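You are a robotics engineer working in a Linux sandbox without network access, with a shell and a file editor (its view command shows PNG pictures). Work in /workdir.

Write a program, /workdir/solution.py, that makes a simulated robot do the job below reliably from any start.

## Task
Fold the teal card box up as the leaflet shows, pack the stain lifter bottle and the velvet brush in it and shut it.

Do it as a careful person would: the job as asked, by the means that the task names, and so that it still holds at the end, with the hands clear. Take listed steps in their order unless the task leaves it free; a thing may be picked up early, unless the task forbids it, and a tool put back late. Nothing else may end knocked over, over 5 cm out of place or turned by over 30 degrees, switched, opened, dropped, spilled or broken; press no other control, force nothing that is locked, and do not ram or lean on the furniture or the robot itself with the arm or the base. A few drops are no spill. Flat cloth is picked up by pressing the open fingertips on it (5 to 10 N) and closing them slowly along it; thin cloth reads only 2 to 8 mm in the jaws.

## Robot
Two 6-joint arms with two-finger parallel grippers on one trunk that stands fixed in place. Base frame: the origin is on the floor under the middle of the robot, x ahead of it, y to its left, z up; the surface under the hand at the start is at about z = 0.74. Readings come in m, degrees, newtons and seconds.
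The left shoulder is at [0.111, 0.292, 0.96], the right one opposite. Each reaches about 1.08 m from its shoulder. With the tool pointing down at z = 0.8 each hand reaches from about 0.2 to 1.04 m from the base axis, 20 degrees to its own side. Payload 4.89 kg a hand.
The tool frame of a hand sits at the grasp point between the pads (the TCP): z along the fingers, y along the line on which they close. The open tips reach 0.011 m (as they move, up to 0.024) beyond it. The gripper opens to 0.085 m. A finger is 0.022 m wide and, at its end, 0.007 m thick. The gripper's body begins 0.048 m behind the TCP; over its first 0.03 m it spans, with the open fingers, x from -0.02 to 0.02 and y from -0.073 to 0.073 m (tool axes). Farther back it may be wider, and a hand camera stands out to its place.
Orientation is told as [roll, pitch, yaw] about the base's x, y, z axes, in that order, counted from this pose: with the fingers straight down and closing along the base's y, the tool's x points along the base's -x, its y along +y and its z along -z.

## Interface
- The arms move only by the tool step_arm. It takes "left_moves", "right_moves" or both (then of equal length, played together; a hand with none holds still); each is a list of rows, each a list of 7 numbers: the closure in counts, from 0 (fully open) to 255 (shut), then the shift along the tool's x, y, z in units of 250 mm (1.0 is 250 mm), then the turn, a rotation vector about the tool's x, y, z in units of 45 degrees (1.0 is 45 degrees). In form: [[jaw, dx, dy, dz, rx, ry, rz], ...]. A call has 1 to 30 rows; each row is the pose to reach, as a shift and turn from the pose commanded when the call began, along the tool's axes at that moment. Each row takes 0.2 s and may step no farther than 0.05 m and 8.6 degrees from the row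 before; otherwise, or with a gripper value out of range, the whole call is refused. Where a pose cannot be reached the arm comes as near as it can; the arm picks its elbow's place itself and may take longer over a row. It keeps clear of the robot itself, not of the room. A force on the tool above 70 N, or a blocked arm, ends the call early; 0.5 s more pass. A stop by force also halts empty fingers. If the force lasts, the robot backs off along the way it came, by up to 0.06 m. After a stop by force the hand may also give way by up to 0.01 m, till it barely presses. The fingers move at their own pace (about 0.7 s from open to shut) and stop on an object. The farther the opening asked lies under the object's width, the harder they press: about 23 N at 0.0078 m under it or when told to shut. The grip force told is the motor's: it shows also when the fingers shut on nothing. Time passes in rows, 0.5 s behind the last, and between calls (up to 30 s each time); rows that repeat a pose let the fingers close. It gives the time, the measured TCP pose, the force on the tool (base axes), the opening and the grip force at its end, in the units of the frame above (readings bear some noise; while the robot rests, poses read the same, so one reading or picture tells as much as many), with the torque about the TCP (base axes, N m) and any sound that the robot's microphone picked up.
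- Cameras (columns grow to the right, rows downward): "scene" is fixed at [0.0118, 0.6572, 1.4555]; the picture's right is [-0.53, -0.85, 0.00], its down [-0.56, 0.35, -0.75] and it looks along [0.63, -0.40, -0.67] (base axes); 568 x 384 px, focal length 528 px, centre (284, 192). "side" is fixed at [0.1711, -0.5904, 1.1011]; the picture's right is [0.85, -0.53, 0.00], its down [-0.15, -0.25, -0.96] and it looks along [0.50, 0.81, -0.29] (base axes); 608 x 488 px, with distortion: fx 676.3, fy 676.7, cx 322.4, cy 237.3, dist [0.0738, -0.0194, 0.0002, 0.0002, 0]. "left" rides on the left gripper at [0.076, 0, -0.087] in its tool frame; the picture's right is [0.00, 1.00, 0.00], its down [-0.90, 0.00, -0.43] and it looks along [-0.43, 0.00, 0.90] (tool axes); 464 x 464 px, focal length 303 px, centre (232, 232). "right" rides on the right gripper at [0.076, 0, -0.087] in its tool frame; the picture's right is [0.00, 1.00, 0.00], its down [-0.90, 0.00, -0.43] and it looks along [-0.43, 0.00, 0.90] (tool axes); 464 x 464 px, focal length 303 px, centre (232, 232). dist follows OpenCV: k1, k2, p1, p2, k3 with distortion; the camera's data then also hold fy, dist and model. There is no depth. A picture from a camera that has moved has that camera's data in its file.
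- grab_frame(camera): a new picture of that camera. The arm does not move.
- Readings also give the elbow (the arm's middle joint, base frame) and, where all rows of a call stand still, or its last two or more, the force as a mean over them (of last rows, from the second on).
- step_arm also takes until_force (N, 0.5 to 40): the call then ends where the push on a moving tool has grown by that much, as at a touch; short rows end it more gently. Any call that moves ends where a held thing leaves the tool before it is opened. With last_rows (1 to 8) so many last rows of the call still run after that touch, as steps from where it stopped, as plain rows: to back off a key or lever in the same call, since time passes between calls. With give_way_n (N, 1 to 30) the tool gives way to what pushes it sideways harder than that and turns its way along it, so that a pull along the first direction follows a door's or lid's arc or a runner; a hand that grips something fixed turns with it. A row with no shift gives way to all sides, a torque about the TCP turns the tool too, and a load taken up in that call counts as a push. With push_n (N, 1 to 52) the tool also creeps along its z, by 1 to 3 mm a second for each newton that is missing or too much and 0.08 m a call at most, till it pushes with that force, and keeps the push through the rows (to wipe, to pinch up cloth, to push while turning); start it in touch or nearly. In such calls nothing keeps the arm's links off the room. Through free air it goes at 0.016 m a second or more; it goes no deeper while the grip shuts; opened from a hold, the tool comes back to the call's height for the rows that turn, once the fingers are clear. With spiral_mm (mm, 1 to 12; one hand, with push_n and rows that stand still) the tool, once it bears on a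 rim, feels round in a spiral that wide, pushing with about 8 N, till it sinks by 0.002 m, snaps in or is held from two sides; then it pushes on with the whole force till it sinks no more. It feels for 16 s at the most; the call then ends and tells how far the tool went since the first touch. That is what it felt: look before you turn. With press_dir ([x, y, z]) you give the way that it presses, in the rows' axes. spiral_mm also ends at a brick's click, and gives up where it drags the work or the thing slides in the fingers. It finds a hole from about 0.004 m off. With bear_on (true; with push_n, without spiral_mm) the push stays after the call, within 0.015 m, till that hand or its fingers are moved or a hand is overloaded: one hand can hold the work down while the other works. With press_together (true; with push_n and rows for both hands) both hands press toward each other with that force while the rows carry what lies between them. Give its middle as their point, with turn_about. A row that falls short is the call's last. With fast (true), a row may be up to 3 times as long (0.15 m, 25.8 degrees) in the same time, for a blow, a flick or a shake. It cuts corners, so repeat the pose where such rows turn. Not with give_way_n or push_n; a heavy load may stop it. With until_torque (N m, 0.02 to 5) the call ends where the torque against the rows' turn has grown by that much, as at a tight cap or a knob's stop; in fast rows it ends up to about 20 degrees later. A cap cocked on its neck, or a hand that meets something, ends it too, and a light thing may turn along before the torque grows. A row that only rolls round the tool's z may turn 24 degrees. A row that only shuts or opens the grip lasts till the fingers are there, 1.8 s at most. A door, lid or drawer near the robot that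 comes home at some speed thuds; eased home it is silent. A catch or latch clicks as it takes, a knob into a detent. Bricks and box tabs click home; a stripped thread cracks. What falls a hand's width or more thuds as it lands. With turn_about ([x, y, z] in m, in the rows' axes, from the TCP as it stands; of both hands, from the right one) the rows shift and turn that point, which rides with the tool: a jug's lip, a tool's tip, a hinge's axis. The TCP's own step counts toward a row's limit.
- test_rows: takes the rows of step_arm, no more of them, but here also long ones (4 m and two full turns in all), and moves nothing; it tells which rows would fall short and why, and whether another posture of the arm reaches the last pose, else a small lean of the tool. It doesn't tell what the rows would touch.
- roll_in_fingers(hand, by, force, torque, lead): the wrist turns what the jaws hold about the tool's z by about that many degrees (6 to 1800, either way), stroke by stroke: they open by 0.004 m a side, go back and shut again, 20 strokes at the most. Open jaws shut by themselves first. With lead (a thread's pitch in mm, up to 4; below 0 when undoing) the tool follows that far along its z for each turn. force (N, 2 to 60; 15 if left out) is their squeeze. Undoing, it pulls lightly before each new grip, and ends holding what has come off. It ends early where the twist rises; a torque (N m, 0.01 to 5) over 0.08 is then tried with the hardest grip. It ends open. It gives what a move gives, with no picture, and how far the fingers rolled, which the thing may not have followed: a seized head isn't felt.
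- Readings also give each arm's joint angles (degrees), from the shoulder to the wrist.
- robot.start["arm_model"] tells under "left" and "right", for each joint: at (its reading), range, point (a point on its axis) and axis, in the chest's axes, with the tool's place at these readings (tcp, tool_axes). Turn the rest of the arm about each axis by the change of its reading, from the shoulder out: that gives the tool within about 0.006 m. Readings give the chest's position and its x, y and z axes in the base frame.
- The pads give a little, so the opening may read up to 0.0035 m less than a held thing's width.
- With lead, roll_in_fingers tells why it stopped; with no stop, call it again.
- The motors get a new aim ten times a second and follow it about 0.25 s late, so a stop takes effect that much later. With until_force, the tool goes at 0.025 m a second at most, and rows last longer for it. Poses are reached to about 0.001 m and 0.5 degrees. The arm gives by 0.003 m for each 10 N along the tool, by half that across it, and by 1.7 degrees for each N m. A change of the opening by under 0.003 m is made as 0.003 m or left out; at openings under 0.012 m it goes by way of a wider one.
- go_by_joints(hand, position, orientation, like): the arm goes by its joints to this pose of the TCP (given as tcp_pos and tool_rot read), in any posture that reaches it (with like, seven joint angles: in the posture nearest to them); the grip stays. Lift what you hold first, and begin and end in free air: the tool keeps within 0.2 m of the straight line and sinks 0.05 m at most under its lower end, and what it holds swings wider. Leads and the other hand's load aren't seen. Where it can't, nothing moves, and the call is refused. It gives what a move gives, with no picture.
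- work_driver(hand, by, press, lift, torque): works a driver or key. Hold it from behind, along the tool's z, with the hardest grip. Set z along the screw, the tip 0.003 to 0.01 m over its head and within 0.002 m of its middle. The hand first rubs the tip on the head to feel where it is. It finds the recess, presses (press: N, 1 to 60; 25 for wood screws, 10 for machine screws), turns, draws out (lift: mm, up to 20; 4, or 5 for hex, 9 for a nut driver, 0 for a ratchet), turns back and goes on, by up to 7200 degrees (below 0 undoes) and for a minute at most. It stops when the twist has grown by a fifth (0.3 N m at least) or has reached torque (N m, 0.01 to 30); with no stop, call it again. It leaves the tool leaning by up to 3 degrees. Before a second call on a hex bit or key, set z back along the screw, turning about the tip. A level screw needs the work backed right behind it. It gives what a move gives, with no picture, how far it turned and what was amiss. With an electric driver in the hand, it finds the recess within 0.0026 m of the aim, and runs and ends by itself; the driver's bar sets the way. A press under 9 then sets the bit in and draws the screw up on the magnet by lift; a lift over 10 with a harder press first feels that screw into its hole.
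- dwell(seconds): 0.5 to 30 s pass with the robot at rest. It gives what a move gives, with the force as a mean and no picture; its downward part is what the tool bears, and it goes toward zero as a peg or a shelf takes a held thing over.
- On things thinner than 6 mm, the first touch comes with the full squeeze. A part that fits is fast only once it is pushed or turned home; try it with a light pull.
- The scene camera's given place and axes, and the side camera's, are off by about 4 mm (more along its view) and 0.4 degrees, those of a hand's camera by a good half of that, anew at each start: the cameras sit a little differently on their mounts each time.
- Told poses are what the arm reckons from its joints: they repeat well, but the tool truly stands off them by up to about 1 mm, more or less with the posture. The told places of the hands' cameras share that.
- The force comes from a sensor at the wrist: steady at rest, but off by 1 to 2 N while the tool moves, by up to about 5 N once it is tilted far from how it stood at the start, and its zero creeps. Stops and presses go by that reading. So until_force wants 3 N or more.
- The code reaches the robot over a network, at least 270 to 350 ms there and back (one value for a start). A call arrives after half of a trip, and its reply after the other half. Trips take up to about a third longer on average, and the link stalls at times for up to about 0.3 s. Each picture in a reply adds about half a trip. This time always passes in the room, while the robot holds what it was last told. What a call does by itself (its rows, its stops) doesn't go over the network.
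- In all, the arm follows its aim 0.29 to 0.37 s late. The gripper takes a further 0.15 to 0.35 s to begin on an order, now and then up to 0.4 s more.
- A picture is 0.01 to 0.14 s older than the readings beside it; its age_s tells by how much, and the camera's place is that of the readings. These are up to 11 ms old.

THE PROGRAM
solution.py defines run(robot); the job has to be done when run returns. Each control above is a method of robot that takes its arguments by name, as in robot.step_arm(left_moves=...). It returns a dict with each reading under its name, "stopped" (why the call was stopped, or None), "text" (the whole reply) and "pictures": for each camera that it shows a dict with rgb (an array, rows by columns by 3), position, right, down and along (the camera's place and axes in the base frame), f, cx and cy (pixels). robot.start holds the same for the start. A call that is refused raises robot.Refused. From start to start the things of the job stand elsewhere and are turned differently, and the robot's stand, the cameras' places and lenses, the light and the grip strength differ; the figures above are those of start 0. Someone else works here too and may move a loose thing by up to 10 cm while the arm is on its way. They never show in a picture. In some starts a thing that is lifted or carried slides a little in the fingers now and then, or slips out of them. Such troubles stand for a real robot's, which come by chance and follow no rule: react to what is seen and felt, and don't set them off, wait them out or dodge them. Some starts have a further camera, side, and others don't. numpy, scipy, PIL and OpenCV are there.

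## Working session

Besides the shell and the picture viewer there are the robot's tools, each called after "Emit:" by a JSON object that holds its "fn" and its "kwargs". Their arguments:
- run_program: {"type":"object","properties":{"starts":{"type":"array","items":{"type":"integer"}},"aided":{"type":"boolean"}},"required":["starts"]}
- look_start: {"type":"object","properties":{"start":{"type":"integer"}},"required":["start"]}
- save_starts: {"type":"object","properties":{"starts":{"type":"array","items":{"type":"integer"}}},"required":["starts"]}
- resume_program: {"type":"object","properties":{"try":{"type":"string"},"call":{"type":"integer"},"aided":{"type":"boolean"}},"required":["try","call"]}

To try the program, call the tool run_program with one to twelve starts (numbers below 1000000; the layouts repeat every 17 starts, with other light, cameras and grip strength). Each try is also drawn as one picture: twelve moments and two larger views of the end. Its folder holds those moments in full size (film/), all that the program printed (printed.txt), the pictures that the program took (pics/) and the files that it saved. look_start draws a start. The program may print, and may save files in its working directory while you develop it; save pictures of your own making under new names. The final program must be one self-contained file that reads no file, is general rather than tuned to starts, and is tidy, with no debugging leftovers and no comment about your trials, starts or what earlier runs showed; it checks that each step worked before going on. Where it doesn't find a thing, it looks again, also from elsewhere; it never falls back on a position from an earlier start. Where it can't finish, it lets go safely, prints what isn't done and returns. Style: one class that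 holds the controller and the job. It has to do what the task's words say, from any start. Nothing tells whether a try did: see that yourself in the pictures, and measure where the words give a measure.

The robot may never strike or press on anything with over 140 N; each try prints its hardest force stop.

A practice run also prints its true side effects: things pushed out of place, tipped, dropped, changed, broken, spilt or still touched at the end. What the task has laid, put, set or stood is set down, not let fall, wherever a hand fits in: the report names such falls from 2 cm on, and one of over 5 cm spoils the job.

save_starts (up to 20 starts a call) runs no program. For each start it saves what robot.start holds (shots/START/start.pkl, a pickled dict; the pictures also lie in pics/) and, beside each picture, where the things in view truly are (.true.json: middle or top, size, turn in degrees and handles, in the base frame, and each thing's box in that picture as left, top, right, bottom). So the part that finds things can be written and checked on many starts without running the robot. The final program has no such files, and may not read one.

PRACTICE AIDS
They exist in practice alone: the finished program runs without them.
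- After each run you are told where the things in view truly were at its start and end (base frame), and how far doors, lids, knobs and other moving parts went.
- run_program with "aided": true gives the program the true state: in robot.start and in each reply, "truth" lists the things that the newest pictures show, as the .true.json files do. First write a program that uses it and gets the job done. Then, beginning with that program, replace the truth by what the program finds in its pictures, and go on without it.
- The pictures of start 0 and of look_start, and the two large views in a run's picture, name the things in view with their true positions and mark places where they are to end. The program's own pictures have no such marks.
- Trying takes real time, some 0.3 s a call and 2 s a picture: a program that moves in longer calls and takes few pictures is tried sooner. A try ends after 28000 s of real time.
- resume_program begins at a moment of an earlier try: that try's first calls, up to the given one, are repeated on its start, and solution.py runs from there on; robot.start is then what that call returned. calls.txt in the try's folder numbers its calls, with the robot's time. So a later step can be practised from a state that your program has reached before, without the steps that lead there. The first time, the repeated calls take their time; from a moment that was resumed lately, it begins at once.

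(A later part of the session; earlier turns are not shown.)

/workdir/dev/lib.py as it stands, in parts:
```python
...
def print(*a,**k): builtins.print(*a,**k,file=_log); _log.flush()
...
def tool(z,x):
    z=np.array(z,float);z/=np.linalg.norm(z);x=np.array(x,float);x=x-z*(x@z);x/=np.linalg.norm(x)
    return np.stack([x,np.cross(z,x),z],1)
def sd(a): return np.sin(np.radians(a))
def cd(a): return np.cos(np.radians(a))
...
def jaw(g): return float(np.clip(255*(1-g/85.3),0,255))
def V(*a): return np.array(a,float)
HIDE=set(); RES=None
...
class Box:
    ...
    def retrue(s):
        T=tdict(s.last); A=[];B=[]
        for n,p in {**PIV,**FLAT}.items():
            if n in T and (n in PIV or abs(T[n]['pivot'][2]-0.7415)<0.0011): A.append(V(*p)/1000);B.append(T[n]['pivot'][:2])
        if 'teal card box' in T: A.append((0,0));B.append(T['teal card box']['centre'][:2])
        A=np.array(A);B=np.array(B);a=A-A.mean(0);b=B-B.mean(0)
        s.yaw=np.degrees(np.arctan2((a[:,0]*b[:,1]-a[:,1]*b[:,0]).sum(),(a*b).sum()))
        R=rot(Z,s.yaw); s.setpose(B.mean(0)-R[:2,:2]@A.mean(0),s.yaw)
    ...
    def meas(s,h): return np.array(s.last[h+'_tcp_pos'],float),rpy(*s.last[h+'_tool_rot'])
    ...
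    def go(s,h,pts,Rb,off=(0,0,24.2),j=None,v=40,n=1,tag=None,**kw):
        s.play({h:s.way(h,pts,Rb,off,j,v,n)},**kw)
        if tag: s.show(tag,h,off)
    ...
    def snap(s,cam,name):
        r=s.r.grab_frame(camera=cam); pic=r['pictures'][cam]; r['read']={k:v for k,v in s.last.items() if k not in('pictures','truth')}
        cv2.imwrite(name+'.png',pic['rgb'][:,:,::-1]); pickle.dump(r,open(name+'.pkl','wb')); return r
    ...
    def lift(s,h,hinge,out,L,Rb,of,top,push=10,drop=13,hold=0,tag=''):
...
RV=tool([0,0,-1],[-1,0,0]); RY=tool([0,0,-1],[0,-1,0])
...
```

View /workdir/dev/a.png

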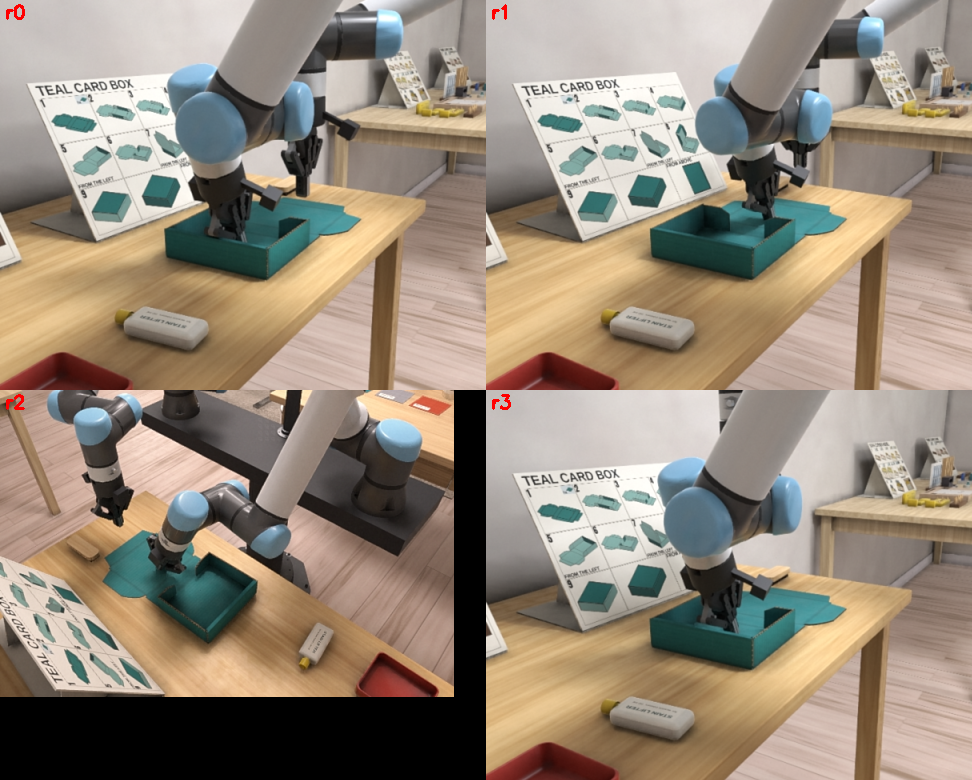

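```bash
cd /workdir; ls; ls dev; cat dev/lib.py; cat dev/e16.py; cat dev/mk.py; cat dev/L
```

```text
dev
pics
runs
shots
solution.py
start0
L
a.png
b.png
e1.py
e10.py
e11.py
e12.py
e13.py
e14.py
e15.py
e16.py
e2.py
e3.py
e4.py
e5.py
e6.py
e7.py
e8.py
e9.py
geom.py
gm.py
lib.py
m_left.png
m_right.png
m_scene.png
m_side.png
mk.py
mo.py
mont.py
ortho.py
plan_view.py
import numpy as np, cv2, pickle, builtins
from scipy.spatial.transform import Rotation as Rot
np.set_printoptions(precision=4,suppress=True,linewidth=200)
_log=open('log.txt','w')
def print(*a,**k): builtins.print(*a,**k,file=_log); _log.flush()
R0=np.diag([-1.,1.,-1.]); Z=np.array([0,0,1.])
def rpy(r,p,y): return Rot.from_euler('xyz',[r,p,y],degrees=True).as_matrix()@R0
def rot(axis,deg):
    a=np.array(axis,float); return Rot.from_rotvec(a/np.linalg.norm(a)*np.radians(deg)).as_matrix()
def tool(z,x):
    z=np.array(z,float);z/=np.linalg.norm(z);x=np.array(x,float);x=x-z*(x@z);x/=np.linalg.norm(x)
    return np.stack([x,np.cross(z,x),z],1)
def sd(a): return np.sin(np.radians(a))
def cd(a): return np.cos(np.radians(a))
def tipz(g): return 11+np.sqrt(57.5**2-(g/2-5.6)**2)-44
def jaw(g): return float(np.clip(255*(1-g/85.3),0,255))
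def V(*a): return np.array(a,float)
HIDE=set(); RES=None
PIV={'back wall':(0,79.1),'front wall':(0,-79.1),'left side':(-91.4,0),'right side':(91.4,0)}
FLAT={'lid':(0,127),'lid flap':(0,275.1),'inner wall':(0,-133.9)}
def tdict(r): return {t['name'].replace('teal card box ',''):t for t in r['truth']}
class Box:
    def __init__(s,robot):
        s.r=robot; s.last=robot.start; s.retrue()
        s.F,s.B=('right','left') if s.det>0 else ('left','right')
        s.jaw={h:(255 if s.last[h+'_finger_gap']<0.002 else jaw(s.last[h+'_finger_gap']*1000)) for h in('left','right')}
        s.cmd={h:s.meas(h) for h in('left','right')}
        print('box',s.c,s.yaw); s.hist={}
        if RES: s.cmd={h:(np.array(p),np.array(R)) for h,(p,R) in RES[0].items()}; s.jaw=dict(RES[1])
    def keep(s):
        s.hist[s.last['time_s']]=({h:(p.tolist(),R.tolist()) for h,(p,R) in s.cmd.items()},dict(s.jaw)); pickle.dump(s.hist,open('hist.pkl','wb'))
    def retrue(s):
        T=tdict(s.last); A=[];B=[]
        for n,p in {**PIV,**FLAT}.items():
            if n in T and (n in PIV or abs(T[n]['pivot'][2]-0.7415)<0.0011): A.append(V(*p)/1000);B.append(T[n]['pivot'][:2])
        if 'teal card box' in T: A.append((0,0));B.append(T['teal card box']['centre'][:2])
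        A=np.array(A);B=np.array(B);a=A-A.mean(0);b=B-B.mean(0)
        s.yaw=np.degrees(np.arctan2((a[:,0]*b[:,1]-a[:,1]*b[:,0]).sum(),(a*b).sum()))
        R=rot(Z,s.yaw); s.setpose(B.mean(0)-R[:2,:2]@A.mean(0),s.yaw)
    def setpose(s,c,yaw):
        s.yaw=yaw; R=rot(Z,yaw); s.c=np.r_[c[:2],0.74]; s.det=1 if R[0,0]>0 else -1; s.M=R@np.diag([s.det,1,1])
    def meas(s,h): return np.array(s.last[h+'_tcp_pos'],float),rpy(*s.last[h+'_tool_rot'])
    def rows(s,h,poses):
        p0,Ra=s.cmd[h]
        return [[float(v) for v in [j,*(Ra.T@(p-p0)/0.25),*(np.degrees(Rot.from_matrix(Ra.T@R).as_rotvec())/45)]] for p,R,j in poses]
    def play(s,tr,**kw):
        import re
        n=max(len(v) for v in tr.values())
        tr={h:v+[v[-1]]*(n-len(v)) for h,v in tr.items()}
        k=0; again=0
        while k<n:
            s.last=s.r.step_arm(**{h+'_moves':s.rows(h,v[k:k+30]) for h,v in tr.items()},**kw)
            for h,v in tr.items():
                p,R,j=v[k:k+30][-1]; s.cmd[h]=(p,R); s.jaw[h]=j
            for l in s.last['text'].split('\n'):
                if 'heard' in l or 'reach' in l: print('   >>',l[:200])
            if 'out of reach' in s.last['text']: raise RuntimeError('reach')
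            if s.last['stopped']:
                print('  stop:',s.last['stopped'][:150])
                for h in s.cmd: s.cmd[h]=s.meas(h)
                if 'left the tool' in s.last['stopped'] and again<6:
                    again+=1; k+=max(0,int(re.search(r'row (\d+)',s.last['stopped']).group(1))-1); continue
                break
            k+=30
        s.keep(); return s.last
    def seg(s,st,p,R,j,v=40,w=8,n=1):
        p0,Ra,_=st; rv=Rot.from_matrix(Ra.T@R).as_rotvec()
        n=int(max(n,np.ceil(np.linalg.norm(p-p0)*1000/v),np.ceil(np.degrees(np.linalg.norm(rv))/w)))
        return [(p0+(p-p0)*t,Ra@Rot.from_rotvec(rv*t).as_matrix(),j) for t in np.arange(1,n+1)/n]
    def W(s,pt,Rb,off):
        return s.c+s.M@(np.array(pt,float)-Rb@np.array(off,float))/1000,s.M@Rb@np.diag([1,s.det,1])
    def way(s,h,pts,Rb,off=(0,0,24.2),j=None,v=40,n=1,st=None):
        st=s.cmd[h]+(s.jaw[h],) if st is None else st; j=st[2] if j is None else j; tr=[]
        for i,p in enumerate(pts):
            tr+=s.seg(st,*s.W(p,Rb[i] if isinstance(Rb,list) else Rb,off),j,v=v,n=n); st=tr[-1]
        return tr
    def go(s,h,pts,Rb,off=(0,0,24.2),j=None,v=40,n=1,tag=None,**kw):
        s.play({h:s.way(h,pts,Rb,off,j,v,n)},**kw)
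        if tag: s.show(tag,h,off)
    def where(s,h,off=(0,0,24.2)):
        p,R=s.meas(h); return s.M.T@((p-s.c)*1000+R@(np.array(off)*[1,s.det,1]))
    def show(s,tag,h,off=(0,0,24.2)):
        T=tdict(s.last); b=T.get('teal card box',{})
        sh=lambda n:''.join(w[0] for w in n.split())+(n[-1] if n.startswith('lid') else '')
        print(f"{tag:10s} t{s.last['time_s']:6.1f} at",s.where(h,off).round(1),'F',(s.M.T@s.last[h+'_force']).round(1),'g',s.last[h+'_finger_gap'],' '.join(f"{sh(n)}={t['now']}" for n,t in sorted(T.items()) if abs(t.get('now',0))>0.7 and sh(n) not in HIDE),'|',b.get('centre'),b.get('yaw'),b.get('tilt'))
    def snap(s,cam,name):
        r=s.r.grab_frame(camera=cam); pic=r['pictures'][cam]; r['read']={k:v for k,v in s.last.items() if k not in('pictures','truth')}
        cv2.imwrite(name+'.png',pic['rgb'][:,:,::-1]); pickle.dump(r,open(name+'.pkl','wb')); return r
    def dwell(s,t): s.last=s.r.dwell(seconds=t)
    def lift(s,h,hinge,out,L,Rb,of,top,push=10,drop=13,hold=0,tag=''):
        hinge=V(*hinge);out=V(*out);P=lambda a,b:hinge+out*a+Z*b
        s.go(h,[P(L+7,70),P(L+7,8),P(L+7,-0.5)],Rb,of)
        s.go(h,[P(L-push,-0.5)]+[P((L-push)*cd(t),-0.5+(L-push)*sd(t)) for t in np.linspace(0,50,8)[1:]],Rb,of,v=5.5,tag=tag+'lifted')
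        s.go(h,[P(L+4,(L-push)*sd(50)),P(L+4,2)],Rb,of,v=15,tag='off'); s.retrue_keep(hinge)
        P=lambda a,b:hinge+out*a+Z*b
        r=L-drop+2
        arc=lambda t:P((L-1)*cd(t)+1.5*sd(t),max(2,1.5+L*sd(t)-drop)) if t<90 else P(r*cd(t)+1.5*sd(t),1.5+r*sd(t)-1.5*cd(t))
        s.go(h,[arc(t) for t in np.linspace(20,top,14)],Rb,of,tag='over')
        if hold: s.dwell(hold); s.show('held',h,of)
        s.go(h,[arc(t) for t in np.linspace(top,50,6)[1:]]+[P(L*cd(50)+5,65)],Rb,of,tag='free')
    def retrue_keep(s,_): s.retrue()

RV=tool([0,0,-1],[-1,0,0]); RY=tool([0,0,-1],[0,-1,0])
def chain(fw,wt,iw,s,out=1.5):
    d=lambda a:V(0,-cd(a),sd(a))
    return V(0,-79.1,1.5)+48.1*d(fw)+6.7*d(fw+wt)+s*d(fw+wt+iw)+out*d(fw+wt+iw-90)
def ears(c,h,sy,top=157):
    for sg in (1,-1):
        def E(a,r=42,d=13): return [sg*(94+r*-sd(a)+d*cd(a)),sy*(75.7+r*cd(a)+d*sd(a)),14]
        c.go(h,[[sg*136,sy*118,70],[sg*136,sy*118,14]],RV)
        c.go(h,[E(a) for a in np.linspace(0,top,14)],RV,tag='ear'); c.dwell(2.5)
        c.go(h,[E(a) for a in np.linspace(top,60,6)[1:]]+[np.r_[E(60)[:2],75]],RV,tag='ear free')
        c.retrue()
def frontup(c):
    F=c.F; of=(-11,0,24.2); P=lambda a,b:V(0,-79.1-a,b)
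    c.go(F,[P(108,70),P(108,8),P(108,-0.5)],RY,of)
    c.go(F,[P(*p) for p in [(93,-0.5),(91,12),(87,24),(81,33),(75,38)]],RY,of,v=5.5,tag='curl'); c.dwell(1)
    c.go(F,[P(87,28),P(106,22),P(106,2)],RY,of,v=10,tag='off'); c.retrue()
    arc=lambda t,r=90,d=12:P(r*cd(t),max(2,1.5+r*sd(t)-d))
    c.go(F,[arc(t) for t in np.linspace(8,102,16)],RY,of,tag='up'); c.dwell(2)
    c.go(F,[arc(t) for t in np.linspace(102,50,5)[1:]]+[P(75,75)],RY,of,tag='fw free')
def roll(c):
    F=c.F; g=42; ol=(0,g/2+7,tipz(g)); oi=(0,g/2,tipz(g)); P=lambda a,b:V(0,-79.1-a,b)
    c.go(F,[P(70,68)],RV,ol,j=jaw(g),tag='straddle')
    c.go(F,[P(r*cd(t)+k,1.5+r*sd(t)) for t,r,k in zip(np.linspace(58,100,7),np.linspace(84,81,7),np.linspace(12,3,7))],RV,ol,tag='up')
    c.go(F,[chain(87,t*0.45,t*0.55,32) for t in (55,65,75,85,93)],RV,ol,tag='level'); c.snap('side','r1')
    c.go(F,[chain(88,t/2,t/2,25+(t-93)/10) for t in (100,110,120)],RV,oi,tag='down')
    c.go(F,[chain(88,t/2,t/2,25+(t-93)/7) for t in (130,140)],RV,oi,tag='down'); c.snap('side','r2')
    tr=[]; y0=chain(88,70,70,31.7)
    for gg in (36,30,24,18,12,6,0,0,0):
        yl=max(-70.9,y0[1]-(42-gg)*0.5) ; mid=yl-max(gg,9.7)/2
        tr.append(c.W([0,mid,max(18,y0[2]-(42-gg)*0.4)],RV,(0,0,tipz(max(gg,9.7))))+(jaw(gg),))
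    c.play({F:tr}); c.show('pinch',F); c.snap('side','r3')
    c.go(F,[[0,-75.7,18]],RV,j=jaw(30),n=4,tag='open')
    c.go(F,[[0,-75.7,80]],RV,tag='out'); c.snap('side','r4'); c.snap('scene','r5')
def run(robot):
    c=Box(robot); F,B=c.F,c.B; c.jaw[F]=255; HIDE.update('fw iw wt lfe rfe'.split())
    c.cmd[B]=(c.cmd[B][0]+V(-0.0018,-0.0013,-0.0194),c.cmd[B][1])
    RH=tool([0,-sd(30),-cd(30)],[-1,0,0]); RG=tool([0,sd(25),-cd(25)],[-1,0,0]); og=(0,-7,24.2)
    c.go(B,[[0,50,30]],RH,(0,7,24.2)); c.go(B,[[0,150,70]],RV,tag='B')
    c.go(F,[[0,0,70],[0,0,6]],RG,og); c.go(F,[[0,0,-6]],RG,og,n=3,tag='hold'); c.retrue()
    ears(c,B,1); c.snap('side','r0')
    c.go(B,[[100,150,75],[150,213,75]],RV)
    c.go(F,[[0,0,90],[0,165,90],[0,165,6]],RG,og); c.go(F,[[0,165,-20]],RG,og,n=4,tag='hold'); c.retrue()
    RZ=tool([0,0,-1],[0,1,0])
    c.lift(B,[87,215,0],[1,0,0],38.5,RV,(11,0,24.2),165,push=9,drop=11,hold=3); c.retrue()
    c.go(B,[[110,280,65],[-110,280,65]],RV)
    c.lift(B,[-87,215,0],[-1,0,0],38.5,RV,(-11,0,24.2),165,push=9,drop=11,hold=3); c.retrue()
    c.go(B,[[-110,280,65]],RV); c.go(B,[[0,320,65]],RZ,(-11,0,24.2))
    c.lift(B,[0,275.1,0],[0,1,0],38.4,RZ,(-11,0,24.2),176,push=9,drop=11,hold=3); c.retrue()
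    c.snap('side','r1'); c.snap('scene','r2')
    c.go(F,[[0,165,90],[0,20,90],[0,20,6]],RG,og); c.go(F,[[0,20,-20]],RG,og,n=4,tag='hold'); c.retrue()
    of=(-11,0,24.2); P=lambda a,b:V(0,79.1+a,b)
    c.go(B,[P(208,60),P(208,0)],RZ,of); c.go(B,[P(192,0)],RZ,of,v=5,tag='pushed')
    for t0,t1 in ((0,15),(15,30),(30,50),(50,70),(70,95)):
        c.go(B,[P(192*cd(t),192*sd(t)-t*0.1) for t in np.linspace(t0,t1,6)[1:]],RZ,of,tag=f'up {t1}')
    c.snap('side','r3')
import sys,pickle,glob
# mk.py exp.py [run time]  -> solution.py ; prints the call number
src=open('/workdir/dev/lib.py').read()
if len(sys.argv)>2:
    d=glob.glob(f'/workdir/runs/{sys.argv[2]}*')[0]; t=float(sys.argv[3])
    H=pickle.load(open(d+'/hist.pkl','rb')); k=max(k for k in H if k<=t+0.051)
    src+=f'\nRES={H[k]!r}\n'
    print(d,[l for l in open(d+'/calls.txt') if abs(float(l.split()[1])-t)<0.11])
open('/workdir/solution.py','w').write(src+open('/workdir/dev/'+sys.argv[1]).read())
ls -d /workdir/runs/* | tail -1
```

```bash
cd /workdir; for f in dev/e1[0-5].py; do echo "=== $f"; cat $f; done; ls -d */* | head -80
```

```text
=== dev/e10.py
def run(robot):
    c=Box(robot); F,B=c.F,c.B; c.jaw[F]=255
    for z in (15,10,5,0,-4):
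        c.go(F,[[0,-76.5,z]],RV,n=3,tag=f'z{z}')
    c.dwell(2); c.show('pinch',F); print(c.last['text'])
    w=c.where(F)
    c.go(F,[w],RV,n=3,tag='relax')
    c.go(F,[w],RV,j=jaw(30),n=4,tag='open')
    c.go(F,[[0,-75.7,80]],RV,tag='out'); c.snap('side','r4'); c.snap('scene','r5')
=== dev/e11.py
def run(robot):
    c=Box(robot); F,B=c.F,c.B; c.jaw[F]=255
    c.go(F,[[0,-160,110]],RV)
    for sg in (1,-1):
        c.go(F,[[sg*110,-50,110],[sg*110,-50,32]],RV,(sg*11,0,24.2)); c.go(F,[[sg*90,-50,32]],RV,(sg*11,0,24.2),v=7,tag='nudge')
        c.go(F,[[sg*110,-50,32],[sg*110,-50,110]],RV,(sg*11,0,24.2),tag='nudged')
    c.go(F,[[0,-160,110]],RV); c.retrue()
    g=15; ol=(0,g/2+7,tipz(g)); P=lambda a,b:V(0,-79.1-a,b)
    c.go(F,[P(70,68)],RV,ol,j=jaw(g),tag='straddle')
    c.go(F,[P(r*cd(t)+k,1.5+r*sd(t)) for t,r,k in zip(np.linspace(58,98,7),np.linspace(84,81,7),np.linspace(12,3,7))]+[chain(84,t*0.25,t*0.75,31) for t in (55,65,75,85,95)],RV,ol,tag='level')
    for y,z in ((-49,50),(-47,44),(-46,38),(-45,33)):
        c.go(F,[[0,y,z]],RV,ol,n=3,tag=f'z{z}')
    c.dwell(2); c.show('held',F,ol); c.dwell(3); c.show('held',F,ol); c.snap('side','r1')
    c.go(F,[[0,-46,52]],RV,ol,n=4,tag='eased')
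    g=42; ol=(0,g/2+7,tipz(g)); oi=(0,g/2,tipz(g))
    tr=[c.W([0,-44,52],RV,(0,gg/2+7,tipz(gg)))+(jaw(gg),) for gg in (24,30,36,42,42,42)]
    c.play({F:tr}); c.show('wide',F,oi)
    c.go(F,[[0,-50,42],[0,-51,32]],RV,oi,n=2,tag='down'); c.snap('side','r2')
    for gg,mid,z in ((32,-71,26),(22,-73.5,22),(12,-75.5,20),(0,-75.7,20)):
        c.go(F,[[0,mid,z]],RV,(0,0,tipz(max(gg,9.7))),j=jaw(gg),n=4,tag=f'g{gg}')
    c.dwell(1); c.show('pinch',F); c.snap('side','r3')
    c.go(F,[[0,-75.7,20]],RV,j=jaw(40),n=4,tag='open')
    c.go(F,[[0,-75.7,80]],RV,tag='out'); c.snap('side','r4'); c.snap('scene','r5')
=== dev/e12.py
def run(robot):
    c=Box(robot); F,B=c.F,c.B; c.jaw[F]=255
    RH=tool([0,-sd(35),-cd(35)],[-1,0,0]); oh=(0,7,24.2)
    c.go(B,[[0,50,20],[62,20,75],[62,-72,62]],RH,oh,tag='above')
    for z in (52,47,42,37,33):
        c.go(B,[[62,-72,z]],RH,oh,n=3,tag=f'z{z}')
    c.dwell(2); c.show('press',B,oh); c.snap('side','r3')
    c.go(B,[[62,-72,62]],RH,oh,n=3,tag='eased')
    c.go(B,[[62,20,75]],RH,oh)
    w=c.where(F)
    c.go(F,[w],RV,j=jaw(30),n=4,tag='open')
    c.go(F,[[0,-75.7,80]],RV,tag='out'); c.snap('side','r4'); c.snap('scene','r5')
=== dev/e13.py
def run(robot):
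    c=Box(robot); F,B=c.F,c.B; c.jaw[F]=255
    P=lambda a,b:V(0,-79.1-a,b); of=(-11,0,24.2)
    c.go(F,[P(110,80)],RY,of)
    for sg in (1,-1):
        c.go(F,[[sg*110,-50,80],[sg*110,-50,32],[sg*91,-50,32]],RV,(sg*11,0,24.2))
        c.go(F,[[sg*110,-50,32],[sg*110,-50,80]],RV,(sg*11,0,24.2),tag='nudged')
    c.go(F,[P(110,80),P(106,2)],RY,of); c.retrue()
    arc=lambda t,r=90,d=12:P(r*cd(t),max(2,1.5+r*sd(t)-d))
    c.go(F,[arc(t) for t in np.linspace(8,100,16)],RY,of,tag='up'); c.dwell(2)
    c.go(F,[arc(t) for t in np.linspace(100,50,5)[1:]]+[P(70,70),P(70,52)],RY,of,tag='fw free')
    c.go(F,[[0,-128,52],[0,-117,56],[0,-105,61],[0,-89,66],[0,-72,66.5]],RY,of,v=8,tag='up')
    c.go(F,[[0,-65,62]],RY,of,n=3,tag='over')
    c.go(F,[[0,-61,57]],RY,of,n=3,tag='over')
    c.go(F,[[0,-60,52]],RY,of,n=3,tag='level')
    for y,z in ((-60,46),(-60,40),(-60,34)):
        c.go(F,[[0,y,z]],RY,of,n=3,tag=f'z{z}')
    c.dwell(2); c.show('held',F,of); c.dwell(3); c.show('held',F,of); c.snap('side','r1')
    c.go(F,[[0,-61,54],[0,-70,70],[0,-85,95]],RY,of,n=2,tag='eased')
    g=42; ol=(0,g/2+7,tipz(g)); oi=(0,g/2,tipz(g))
    c.go(F,[[0,-95,90]],RV,ol,j=jaw(g),tag='wide')
    c.go(F,[chain(f,w,i,28) for f,w,i in ((52,50,25),(65,55,30),(75,58,35),(82,60,40))],RV,ol,n=2,tag='level')
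    c.go(F,[[0,-50,42],[0,-51,32]],RV,oi,n=2,tag='down'); c.snap('side','r2')
    for gg,mid,z in ((32,-71,26),(22,-73.5,22),(12,-75.5,20),(0,-75.7,20)):
        c.go(F,[[0,mid,z]],RV,(0,0,tipz(max(gg,9.7))),j=jaw(gg),n=4,tag=f'g{gg}')
    c.dwell(1); c.show('pinch',F); c.snap('side','r3')
    c.go(F,[[0,-75.7,20]],RV,j=jaw(40),n=4,tag='open')
    c.go(F,[[0,-75.7,80]],RV,tag='out'); c.snap('side','r4'); c.snap('scene','r5')
=== dev/e14.py
def run(robot):
    c=Box(robot); F,B=c.F,c.B; c.jaw[F]=255
    of=(-11,0,24.2); ot=(11,0,24.2); RT=tool([0,-sd(10),-cd(10)],[0,-1,0])
    c.go(F,[[0,-76,95]]+[chain(f,w,i,46)+V(0,2,0) for f,w,i in ((52,52,20),(62,56,24),(72,62,27),(80,68,29))],RY,of,n=2,tag='level')
    for z in (44,33,22,12):
        c.go(F,[[0,-54,z]],RY if z>40 else RT,ot,n=2,tag=f'z{z}')
    for y,z in ((-60,11),(-66,12),(-72,12),(-77,12),(-82,11)):
        c.go(F,[[0,y,z]],RT,ot,n=2,tag=f'y{y}')
    c.dwell(1); c.show('held',F,ot)
    c.go(F,[[0,-55,11]],RT,ot,n=4,tag='back')
    c.go(F,[[0,-50,80]],RY,ot,tag='out'); c.snap('side','r4'); c.snap('scene','r5')
=== dev/e15.py
def run(robot):
    c=Box(robot); F,B=c.F,c.B; c.jaw[F]=255
    c.go(F,[[0,-74,80],[0,-74,56]],RY)
    for z in (48,44,40,36):
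        c.go(F,[[0,-74,z]],RY,n=2,tag=f'z{z}'); print(c.last['text'].split('time_s')[0], [k for k in c.last if 'left' not in k and 'right' not in k])
    c.dwell(2); c.show('held',F)
    c.go(F,[[0,-74,80]],RY,n=3,tag='out'); c.dwell(10); c.show('later',F); c.snap('side','r4'); c.snap('scene','r5')
dev/L
dev/a.png
dev/b.png
dev/e1.py
dev/e10.py
dev/e11.py
dev/e12.py
dev/e13.py
dev/e14.py
dev/e15.py
dev/e16.py
dev/e2.py
dev/e3.py
dev/e4.py
dev/e5.py
dev/e6.py
dev/e7.py
dev/e8.py
dev/e9.py
dev/geom.py
dev/gm.py
dev/lib.py
dev/m_left.png
dev/m_right.png
dev/m_scene.png
dev/m_side.png
dev/mk.py
dev/mo.py
dev/mont.py
dev/ortho.py
dev/plan_view.py
runs/002_start4
runs/003_start0
runs/004_start0
runs/005_start0
runs/006_start0
runs/007_start0
runs/008_start0
runs/009_start0
runs/010_start4
runs/011_start4
runs/012_start4
runs/013_start4
runs/014_start4
runs/015_start4
runs/016_start4
runs/017_start4
runs/018_start4
runs/019_start4
runs/020_start4
runs/021_start4
runs/022_start4
runs/023_start4
runs/024_start4
runs/025_start4
runs/026_start4
shots/0
shots/1
shots/10
shots/11
shots/12
shots/13
shots/14
shots/15
shots/16
shots/2
shots/3
shots/4
shots/5
shots/6
shots/7
shots/8
shots/9
start0/pics
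```

```bash
cd /workdir; cat runs/026_start4/log.txt | cut -c1-250; ls runs/026_start4; cat dev/e9.py dev/e8.py dev/e7.py | head -120; cat dev/geom.py dev/ortho.py
```

```text
box [0.6176 0.2701 0.74  ] -176.64755058918982
B          t 176.1 at [  0.3 149.1  73. ] F [-0.3 -0.2 -0.1] g 0.0 lbe=-10.9 ls=89.2 rbe=-25.0 rs=89.2 | [0.617, 0.269, 0.741] -177.0 0
hold       t 181.3 at [ 0.4 -0.7  1.1] F [-6.4  0.1 19.2] g 0.0 lbe=-10.9 ls=89.2 rbe=-25.0 rs=89.2 | [0.617, 0.269, 0.741] -177.0 0
ear        t 187.5 at [63.9 42.7 13.6] F [-1.2  0.4  1.3] g 0.0 lbe=158.0 ls=89.2 rbe=-25.0 rs=89.2 | [0.617, 0.269, 0.741] -177.0 0
ear free   t 193.2 at [ 63.5 107.1  75.9] F [0.2 0.6 0.9] g 0.0 lbe=90.4 ls=89.2 rbe=-25.0 rs=89.2 | [0.617, 0.269, 0.741] -177.0 0
ear        t 199.3 at [-66.8  43.1  14.7] F [0.  1.1 0.7] g 0.0 lbe=90.4 ls=89.2 rbe=163.1 rs=89.2 | [0.617, 0.269, 0.741] -177.0 0
ear free   t 204.9 at [-64.1 107.8  77. ] F [-0.4  0.5  0.6] g 0.0 lbe=90.4 ls=89.2 rbe=93.1 rs=89.2 | [0.617, 0.269, 0.741] -177.0 0
hold       t 212.7 at [  0.5 165.2   0. ] F [-13.2  -1.9  47. ] g 0.0 lbe=90.4 ls=89.2 rbe=93.1 rs=89.2 | [0.617, 0.269, 0.741] -177.0 0
lifted     t 218.2 at [105.5 215.3  25.3] F [-0.7  0.7 -0.2] g 0.0 lbe=90.4 ls=89.2 rbe=93.1 rs=89.2 | [0.618, 0.269, 0.742] -177.0 0
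off        t 220.0 at [128.6 215.6   5.1] F [-0.3  0.7  1.5] g 0.0 lbe=90.4 ls=89.2 rbe=93.1 rs=89.2 | [0.618, 0.269, 0.742] -177.0 0
over       t 223.7 at [ 58.4 215.9  14.7] F [-0.6  0.8  1.4] g 0.0 lbe=90.4 ls=89.2 rbe=93.1 rs=89.2 | [0.618, 0.269, 0.742] -177.0 0
held       t 227.5 at [ 58.3 215.8  14.7] F [-0.7  1.   1.1] g 0.0 lbe=90.4 ls=89.2 rbe=93.1 rs=89.2 | [0.618, 0.269, 0.742] -177.0 0
free       t 229.8 at [117.3 214.4  67.8] F [0.1 0.7 0.3] g 0.0 lbe=90.4 ls=89.2 rbe=93.1 rs=89.2 | [0.618, 0.269, 0.742] -177.0 0
lifted     t 237.1 at [-105.8  215.8   28.3] F [-0.5  0.2  1. ] g 0.0 lbe=90.4 ls=89.2 rbe=93.0 rs=89.2 | [0.618, 0.269, 0.742] -177.0 0
off        t 238.8 at [-130.3  217.2    8.1] F [-0.3 -0.2  1. ] g 0.0 lbe=90.4 ls=89.2 rbe=93.0 rs=89.2 | [0.618, 0.269, 0.742] -177.0 0
over       t 242.6 at [-59.3 216.2  15.7] F [0.5 0.7 0.8] g 0.0 lbe=90.4 ls=89.2 rbe=93.0 rs=89.2 | [0.618, 0.269, 0.742] -177.0 0
held       t 246.4 at [-59.4 216.1  15.8] F [0.2 0.7 0.8] g 0.0 lbe=90.4 ls=89.2 rbe=93.0 rs=89.2 | [0.618, 0.269, 0.742] -177.0 0
free       t 248.7 at [-116.6  215.    70.7] F [-0.   0.6  0.3] g 0.0 lbe=90.4 ls=89.2 rbe=93.0 rs=89.2 | [0.618, 0.269, 0.742] -177.0 0
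lifted     t 257.9 at [ -0.4 294.9  28.6] F [-0.9  1.  -0.2] g 0.0 lbe=90.4 ls=89.2 rbe=93.0 rs=89.2 | [0.618, 0.269, 0.742] -177.0 0
off        t 259.6 at [ -0.2 318.8   9.6] F [-0.2  1.   0.9] g 0.0 lbe=90.4 ls=89.2 rbe=93.0 rs=89.2 | [0.618, 0.269, 0.742] -177.0 0
over       t 263.3 at [ -0.5 247.1  10. ] F [-0.4 -0.2  0.9] g 0.0 lbe=90.4 ls=89.2 rbe=93.0 rs=89.2 | [0.618, 0.269, 0.742] -177.0 0
held       t 267.2 at [ -0.5 247.2  10. ] F [-0.3 -0.   1.1] g 0.0 lbe=90.4 ls=89.2 rbe=93.0 rs=89.2 | [0.619, 0.269, 0.742] -177.0 0
free       t 269.5 at [  0.2 304.   72.1] F [-0.7  0.2 -0.4] g 0.0 lbe=90.4 ls=89.2 rbe=93.0 rs=89.2 | [0.619, 0.269, 0.742] -177.0 0
hold       t 275.0 at [ 0.7 20.3 -0.1] F [-12.9   1.4  50.6] g 0.0 lbe=90.4 ls=89.2 rbe=93.0 rs=89.2 | [0.618, 0.269, 0.741] -177.0 0
pushed     t 278.2 at [ -0.6 272.6   6.2] F [-0.4  1.   0.5] g 0.0 lbe=90.4 ls=89.2 rbe=93.0 rs=89.2 | [0.618, 0.269, 0.741] -177.0 0
up 15      t 280.2 at [ -0.3 264.4  53.6] F [-0.3  0.9  0.6] g 0.0 lbe=90.4 ls=89.2 rbe=93.0 rs=89.2 | [0.619, 0.269, 0.741] -177.0 0
up 30      t 282.1 at [  0.1 244.4  98.3] F [-0.3  0.3 -0.2] g 0.0 lbe=90.4 ls=89.2 rbe=93.0 rs=89.2 | [0.619, 0.269, 0.741] -177.0 0
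up 50      t 284.0 at [  0.8 199.4 146.6] F [-0.1  1.4 -0.1] g 0.0 lbe=90.4 ls=89.2 rbe=93.0 rs=89.2 | [0.619, 0.269, 0.741] -177.0 0
up 70      t 285.9 at [  0.6 141.8 175.8] F [-0.4  0.6  0.5] g 0.0 lbe=90.4 ls=89.2 rbe=93.0 rs=89.2 | [0.619, 0.269, 0.741] -177.0 0
up 95      t 287.8 at [  0.4  59.1 181.5] F [-0.8  0.7  0.4] g 0.0 lbe=90.4 ls=89.2 rbe=93.0 rs=89.2 | [0.619, 0.269, 0.741] -177.0 0
calls.txt
film
film.png
hist.pkl
log.txt
pics
printed.txt
r0.pkl
r0.png
r1.pkl
r1.png
r2.pkl
r2.png
r3.pkl
r3.png
solution.py
def run(robot):
    c=Box(robot); F,B=c.F,c.B
    g=42; c.cmd[F]=c.W(chain(88,70,70,31.7),RV,(0,g/2,tipz(g))); c.jaw[F]=jaw(g)
    print(chain(88,70,70,31.7))
    for gg,mid,z in ((36,-70,26),(28,-72,22),(20,-74,20),(12,-75.5,20),(0,-75.7,20)):
        c.go(F,[[0,mid,z]],RV,(0,0,tipz(max(gg,9.7))),j=jaw(gg),n=4,tag=f'g{gg}')
    c.dwell(1); c.show('pinch',F); c.snap('side','r3')
    c.go(F,[[0,-75.7,20]],RV,j=jaw(30),n=4,tag='open')
    c.go(F,[[0,-75.7,80]],RV,tag='out'); c.snap('side','r4'); c.snap('scene','r5')
def run(robot):
    c=Box(robot); F,B=c.F,c.B
    c.lift(F,[-91.4,-10,0],[-1,0,0],48,RV,(-11,0,24.2),156,push=11,hold=3)
    c.retrue()
    c.go(F,[[-100,-50,70],[100,-50,70]],RV)
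    c.lift(F,[91.4,-10,0],[1,0,0],48,RV,(11,0,24.2),156,push=11,hold=3)
    c.retrue()
    ears(c,F,-1); frontup(c); c.snap('side','r0'); roll(c)
def run(robot):
    c=Box(robot); F,B=c.F,c.B
    RV=tool([0,0,-1],[-1,0,0]); of=(-11,0,24.2)
    hinge=V(-91.4,-10,0); out=V(-1,0,0); P=lambda a,b:hinge+out*a+Z*b
    c.cmd[F]=c.W(P(35*cd(141)+1.5*sd(141),1.5+35*sd(141)-1.5*cd(141)),RV,of)
    r=37
    arc=lambda t:P(r*cd(t)+1.5*sd(t),1.5+r*sd(t)-1.5*cd(t))
    for t in (148,154,160,166):
        c.go(F,[arc(t)],RV,of,n=3,tag=f'to {t}')
    c.dwell(3); c.show('held',F,of); c.snap('side','s1')
    c.go(F,[arc(t) for t in np.linspace(166,50,8)[1:]]+[P(40,65)],RV,of,tag='free')
    c.dwell(3); c.show('rest',F,of); c.snap('side','s2')
import json,glob,numpy as np,collections
D=collections.defaultdict(list)
for i in range(17):
    T={}
    for f in glob.glob(f'shots/{i}/pics/*.true.json'):
        for t in json.load(open(f))['things']: T[t['name']]=t
    b=T['teal card box']; c=np.array(b['centre']); a=np.radians(b['yaw'])
    R=np.array([[np.cos(a),-np.sin(a),0],[np.sin(a),np.cos(a),0],[0,0,1]])
    for n,t in T.items():
        if n.startswith('teal card box '):
            if 'moves' in t:
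                h=t.get('handles',[c])[0]
                D[n].append(np.r_[R.T@(t['centre']-c),R.T@(t['pivot']-c),R.T@t['axis']/1000,R.T@(h-c),np.array(t['shut_open'])/1000]*1000)
            else: D[n].append(R.T@(t['top']-c)*1000)
np.set_printoptions(precision=1,suppress=True,linewidth=200)
for n,v in sorted(D.items()): print(n.ljust(32),len(v),np.mean(v,0))
import pickle,numpy as np,cv2,sys
PIV={'back wall':(0,79.1),'front wall':(0,-79.1),'inner wall':(0,-133.9),'wall top':(0,-127.2),'lid':(0,127),'lid flap':(0,275.1),'left side':(-91.4,0),'right side':(91.4,0),
'left lid wing':(-87,201.1),'right lid wing':(87,201.1),'left back ear':(-116,75.7),'right back ear':(116,75.7),'left front ear':(-116,-75.7),'right front ear':(116,-75.7)}
def pose(truth):
    A=[];B=[]
    for t in truth:
        n=t['name'].replace('teal card box ','')
        if n in PIV: A.append(np.array(PIV[n])/1000);B.append(t['pivot'][:2])
    A=np.array(A);B=np.array(B);a=A-A.mean(0);b=B-B.mean(0)
    th=np.arctan2((a[:,0]*b[:,1]-a[:,1]*b[:,0]).sum(),(a*b).sum())
    R=np.array([[np.cos(th),-np.sin(th)],[np.sin(th),np.cos(th)]])
    return B.mean(0)-R@A.mean(0),R,np.degrees(th)
def ortho(pic,c,R,z=0.743,s=3):
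    ys,xs=np.meshgrid(np.arange(-200*s,330*s)/s,np.arange(-150*s,150*s)/s)
    P=np.stack([xs,ys],-1)/1000@R.T+c
    P=np.concatenate([P,np.full(P.shape[:2]+(1,),z)],-1)-pic['position']
    d=P@pic['along'];u=pic['cx']+pic['f']*(P@pic['right'])/d;v=pic['cy']+pic['f']*(P@pic['down'])/d
    im=cv2.remap(pic['rgb'][:,:,::-1],(u-.5).astype('f4'),(v-.5).astype('f4'),cv2.INTER_CUBIC)
    return im
if __name__=='__main__':
    ims=[]
    for f in sys.argv[1:]:
        r=pickle.load(open(f,'rb')); c,R,th=pose(r['truth']); print(c,th)
        im=ortho(list(r['pictures'].values())[0],c,R)
        for y in range(-200,330,20):
            cv2.line(im,((y+200)*3,0),((y+200)*3,8),(0,0,255),1); cv2.putText(im,str(y),((y+200)*3-12,20),0,0.35,(0,0,255),1)
        ims.append(im)
    cv2.imwrite('dev/a.png',np.vstack(ims))
```

View /workdir/start0/pics/000_scene.png

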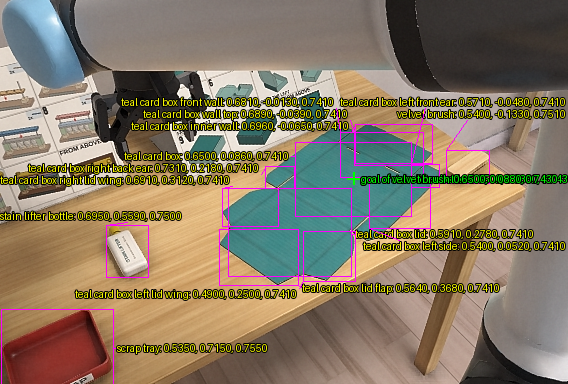

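```bash
cd /workdir; python3 - <<'E'
s=open('dev/lib.py').read()
s=s.replace("""    def where(s,h""","""    def sync(s,h):
        p,R=s.meas(h); d=s.M.T@(p-s.cmd[h][0])*1000; a=np.degrees(Rot.from_matrix(R@s.cmd[h][1].T).as_rotvec())
        if np.abs(d).max()>1 or np.abs(a).max()>0.5: print('   sync',h,d.round(1),a.round(2))
        s.cmd[h]=(p,R)
    def where(s,h""")
s=s.replace("""        s.go(h,[P(L+7,70),P(L+7,8),P(L+7,-0.5)],Rb,of)
        s.go(h,[P(L-push,-0.5)]+""","""        s.go(h,[P(L+7,70),P(L+7,8)],Rb,of); s.sync(h)
        s.go(h,[P(L+7,-0.5),P(L-push,-0.5)]+""")
open('dev/lib.py','w').write(s)
E
cat > dev/e17.py <<'E'
def run(robot):
    c=Box(robot); F,B=c.F,c.B; c.jaw[F]=255; HIDE.update('fw iw wt lfe rfe'.split())
    RH=tool([0,-sd(30),-cd(30)],[-1,0,0]); RG=tool([0,sd(25),-cd(25)],[-1,0,0]); og=(0,-7,24.2)
    c.sync(B)
    c.go(B,[[100,150,75],[150,213,75]],RV); c.sync(B)
    c.go(F,[[0,0,90]],RG,og); c.sync(F); c.go(F,[[0,165,90],[0,165,10]],RG,og); c.sync(F); c.go(F,[[0,165,-14]],RG,og,n=4,tag='hold'); c.retrue()
    RZ=tool([0,0,-1],[0,1,0])
    c.lift(B,[87,215,0],[1,0,0],38.5,RV,(11,0,24.2),165,push=10,drop=11,hold=3); c.retrue()
    c.go(B,[[110,280,65],[-110,280,65]],RV)
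    c.lift(B,[-87,215,0],[-1,0,0],38.5,RV,(-11,0,24.2),165,push=10,drop=11,hold=3); c.retrue()
    c.go(B,[[-110,280,65]],RV); c.go(B,[[0,320,65]],RZ,(-11,0,24.2))
    c.lift(B,[0,275.1,0],[0,1,0],38.4,RZ,(-11,0,24.2),176,push=10,drop=11,hold=3); c.retrue()
    c.snap('side','r1'); c.snap('scene','r2')
    c.go(F,[[0,165,90]],RG,og); c.sync(F); c.go(F,[[0,20,90],[0,20,10]],RG,og); c.sync(F); c.go(F,[[0,20,-18]],RG,og,n=4,tag='hold'); c.retrue()
    of=(-11,0,24.2); P=lambda a,b:V(0,79.1+a,b)
    c.go(B,[P(208,60),P(208,8)],RZ,of); c.sync(B); c.go(B,[P(208,0),P(192,0)],RZ,of,v=5,tag='pushed')
    for t0,t1 in ((0,15),(15,30)):
        c.go(B,[P(192*cd(t),192*sd(t)-t*0.1) for t in np.linspace(t0,t1,6)[1:]],RZ,of,tag=f'up {t1}')
    c.snap('side','r3')
E
python3 dev/mk.py e17.py 026 204.9
```

```text
/workdir/runs/026_start4 ['85 204.9 s step_arm\n']
```

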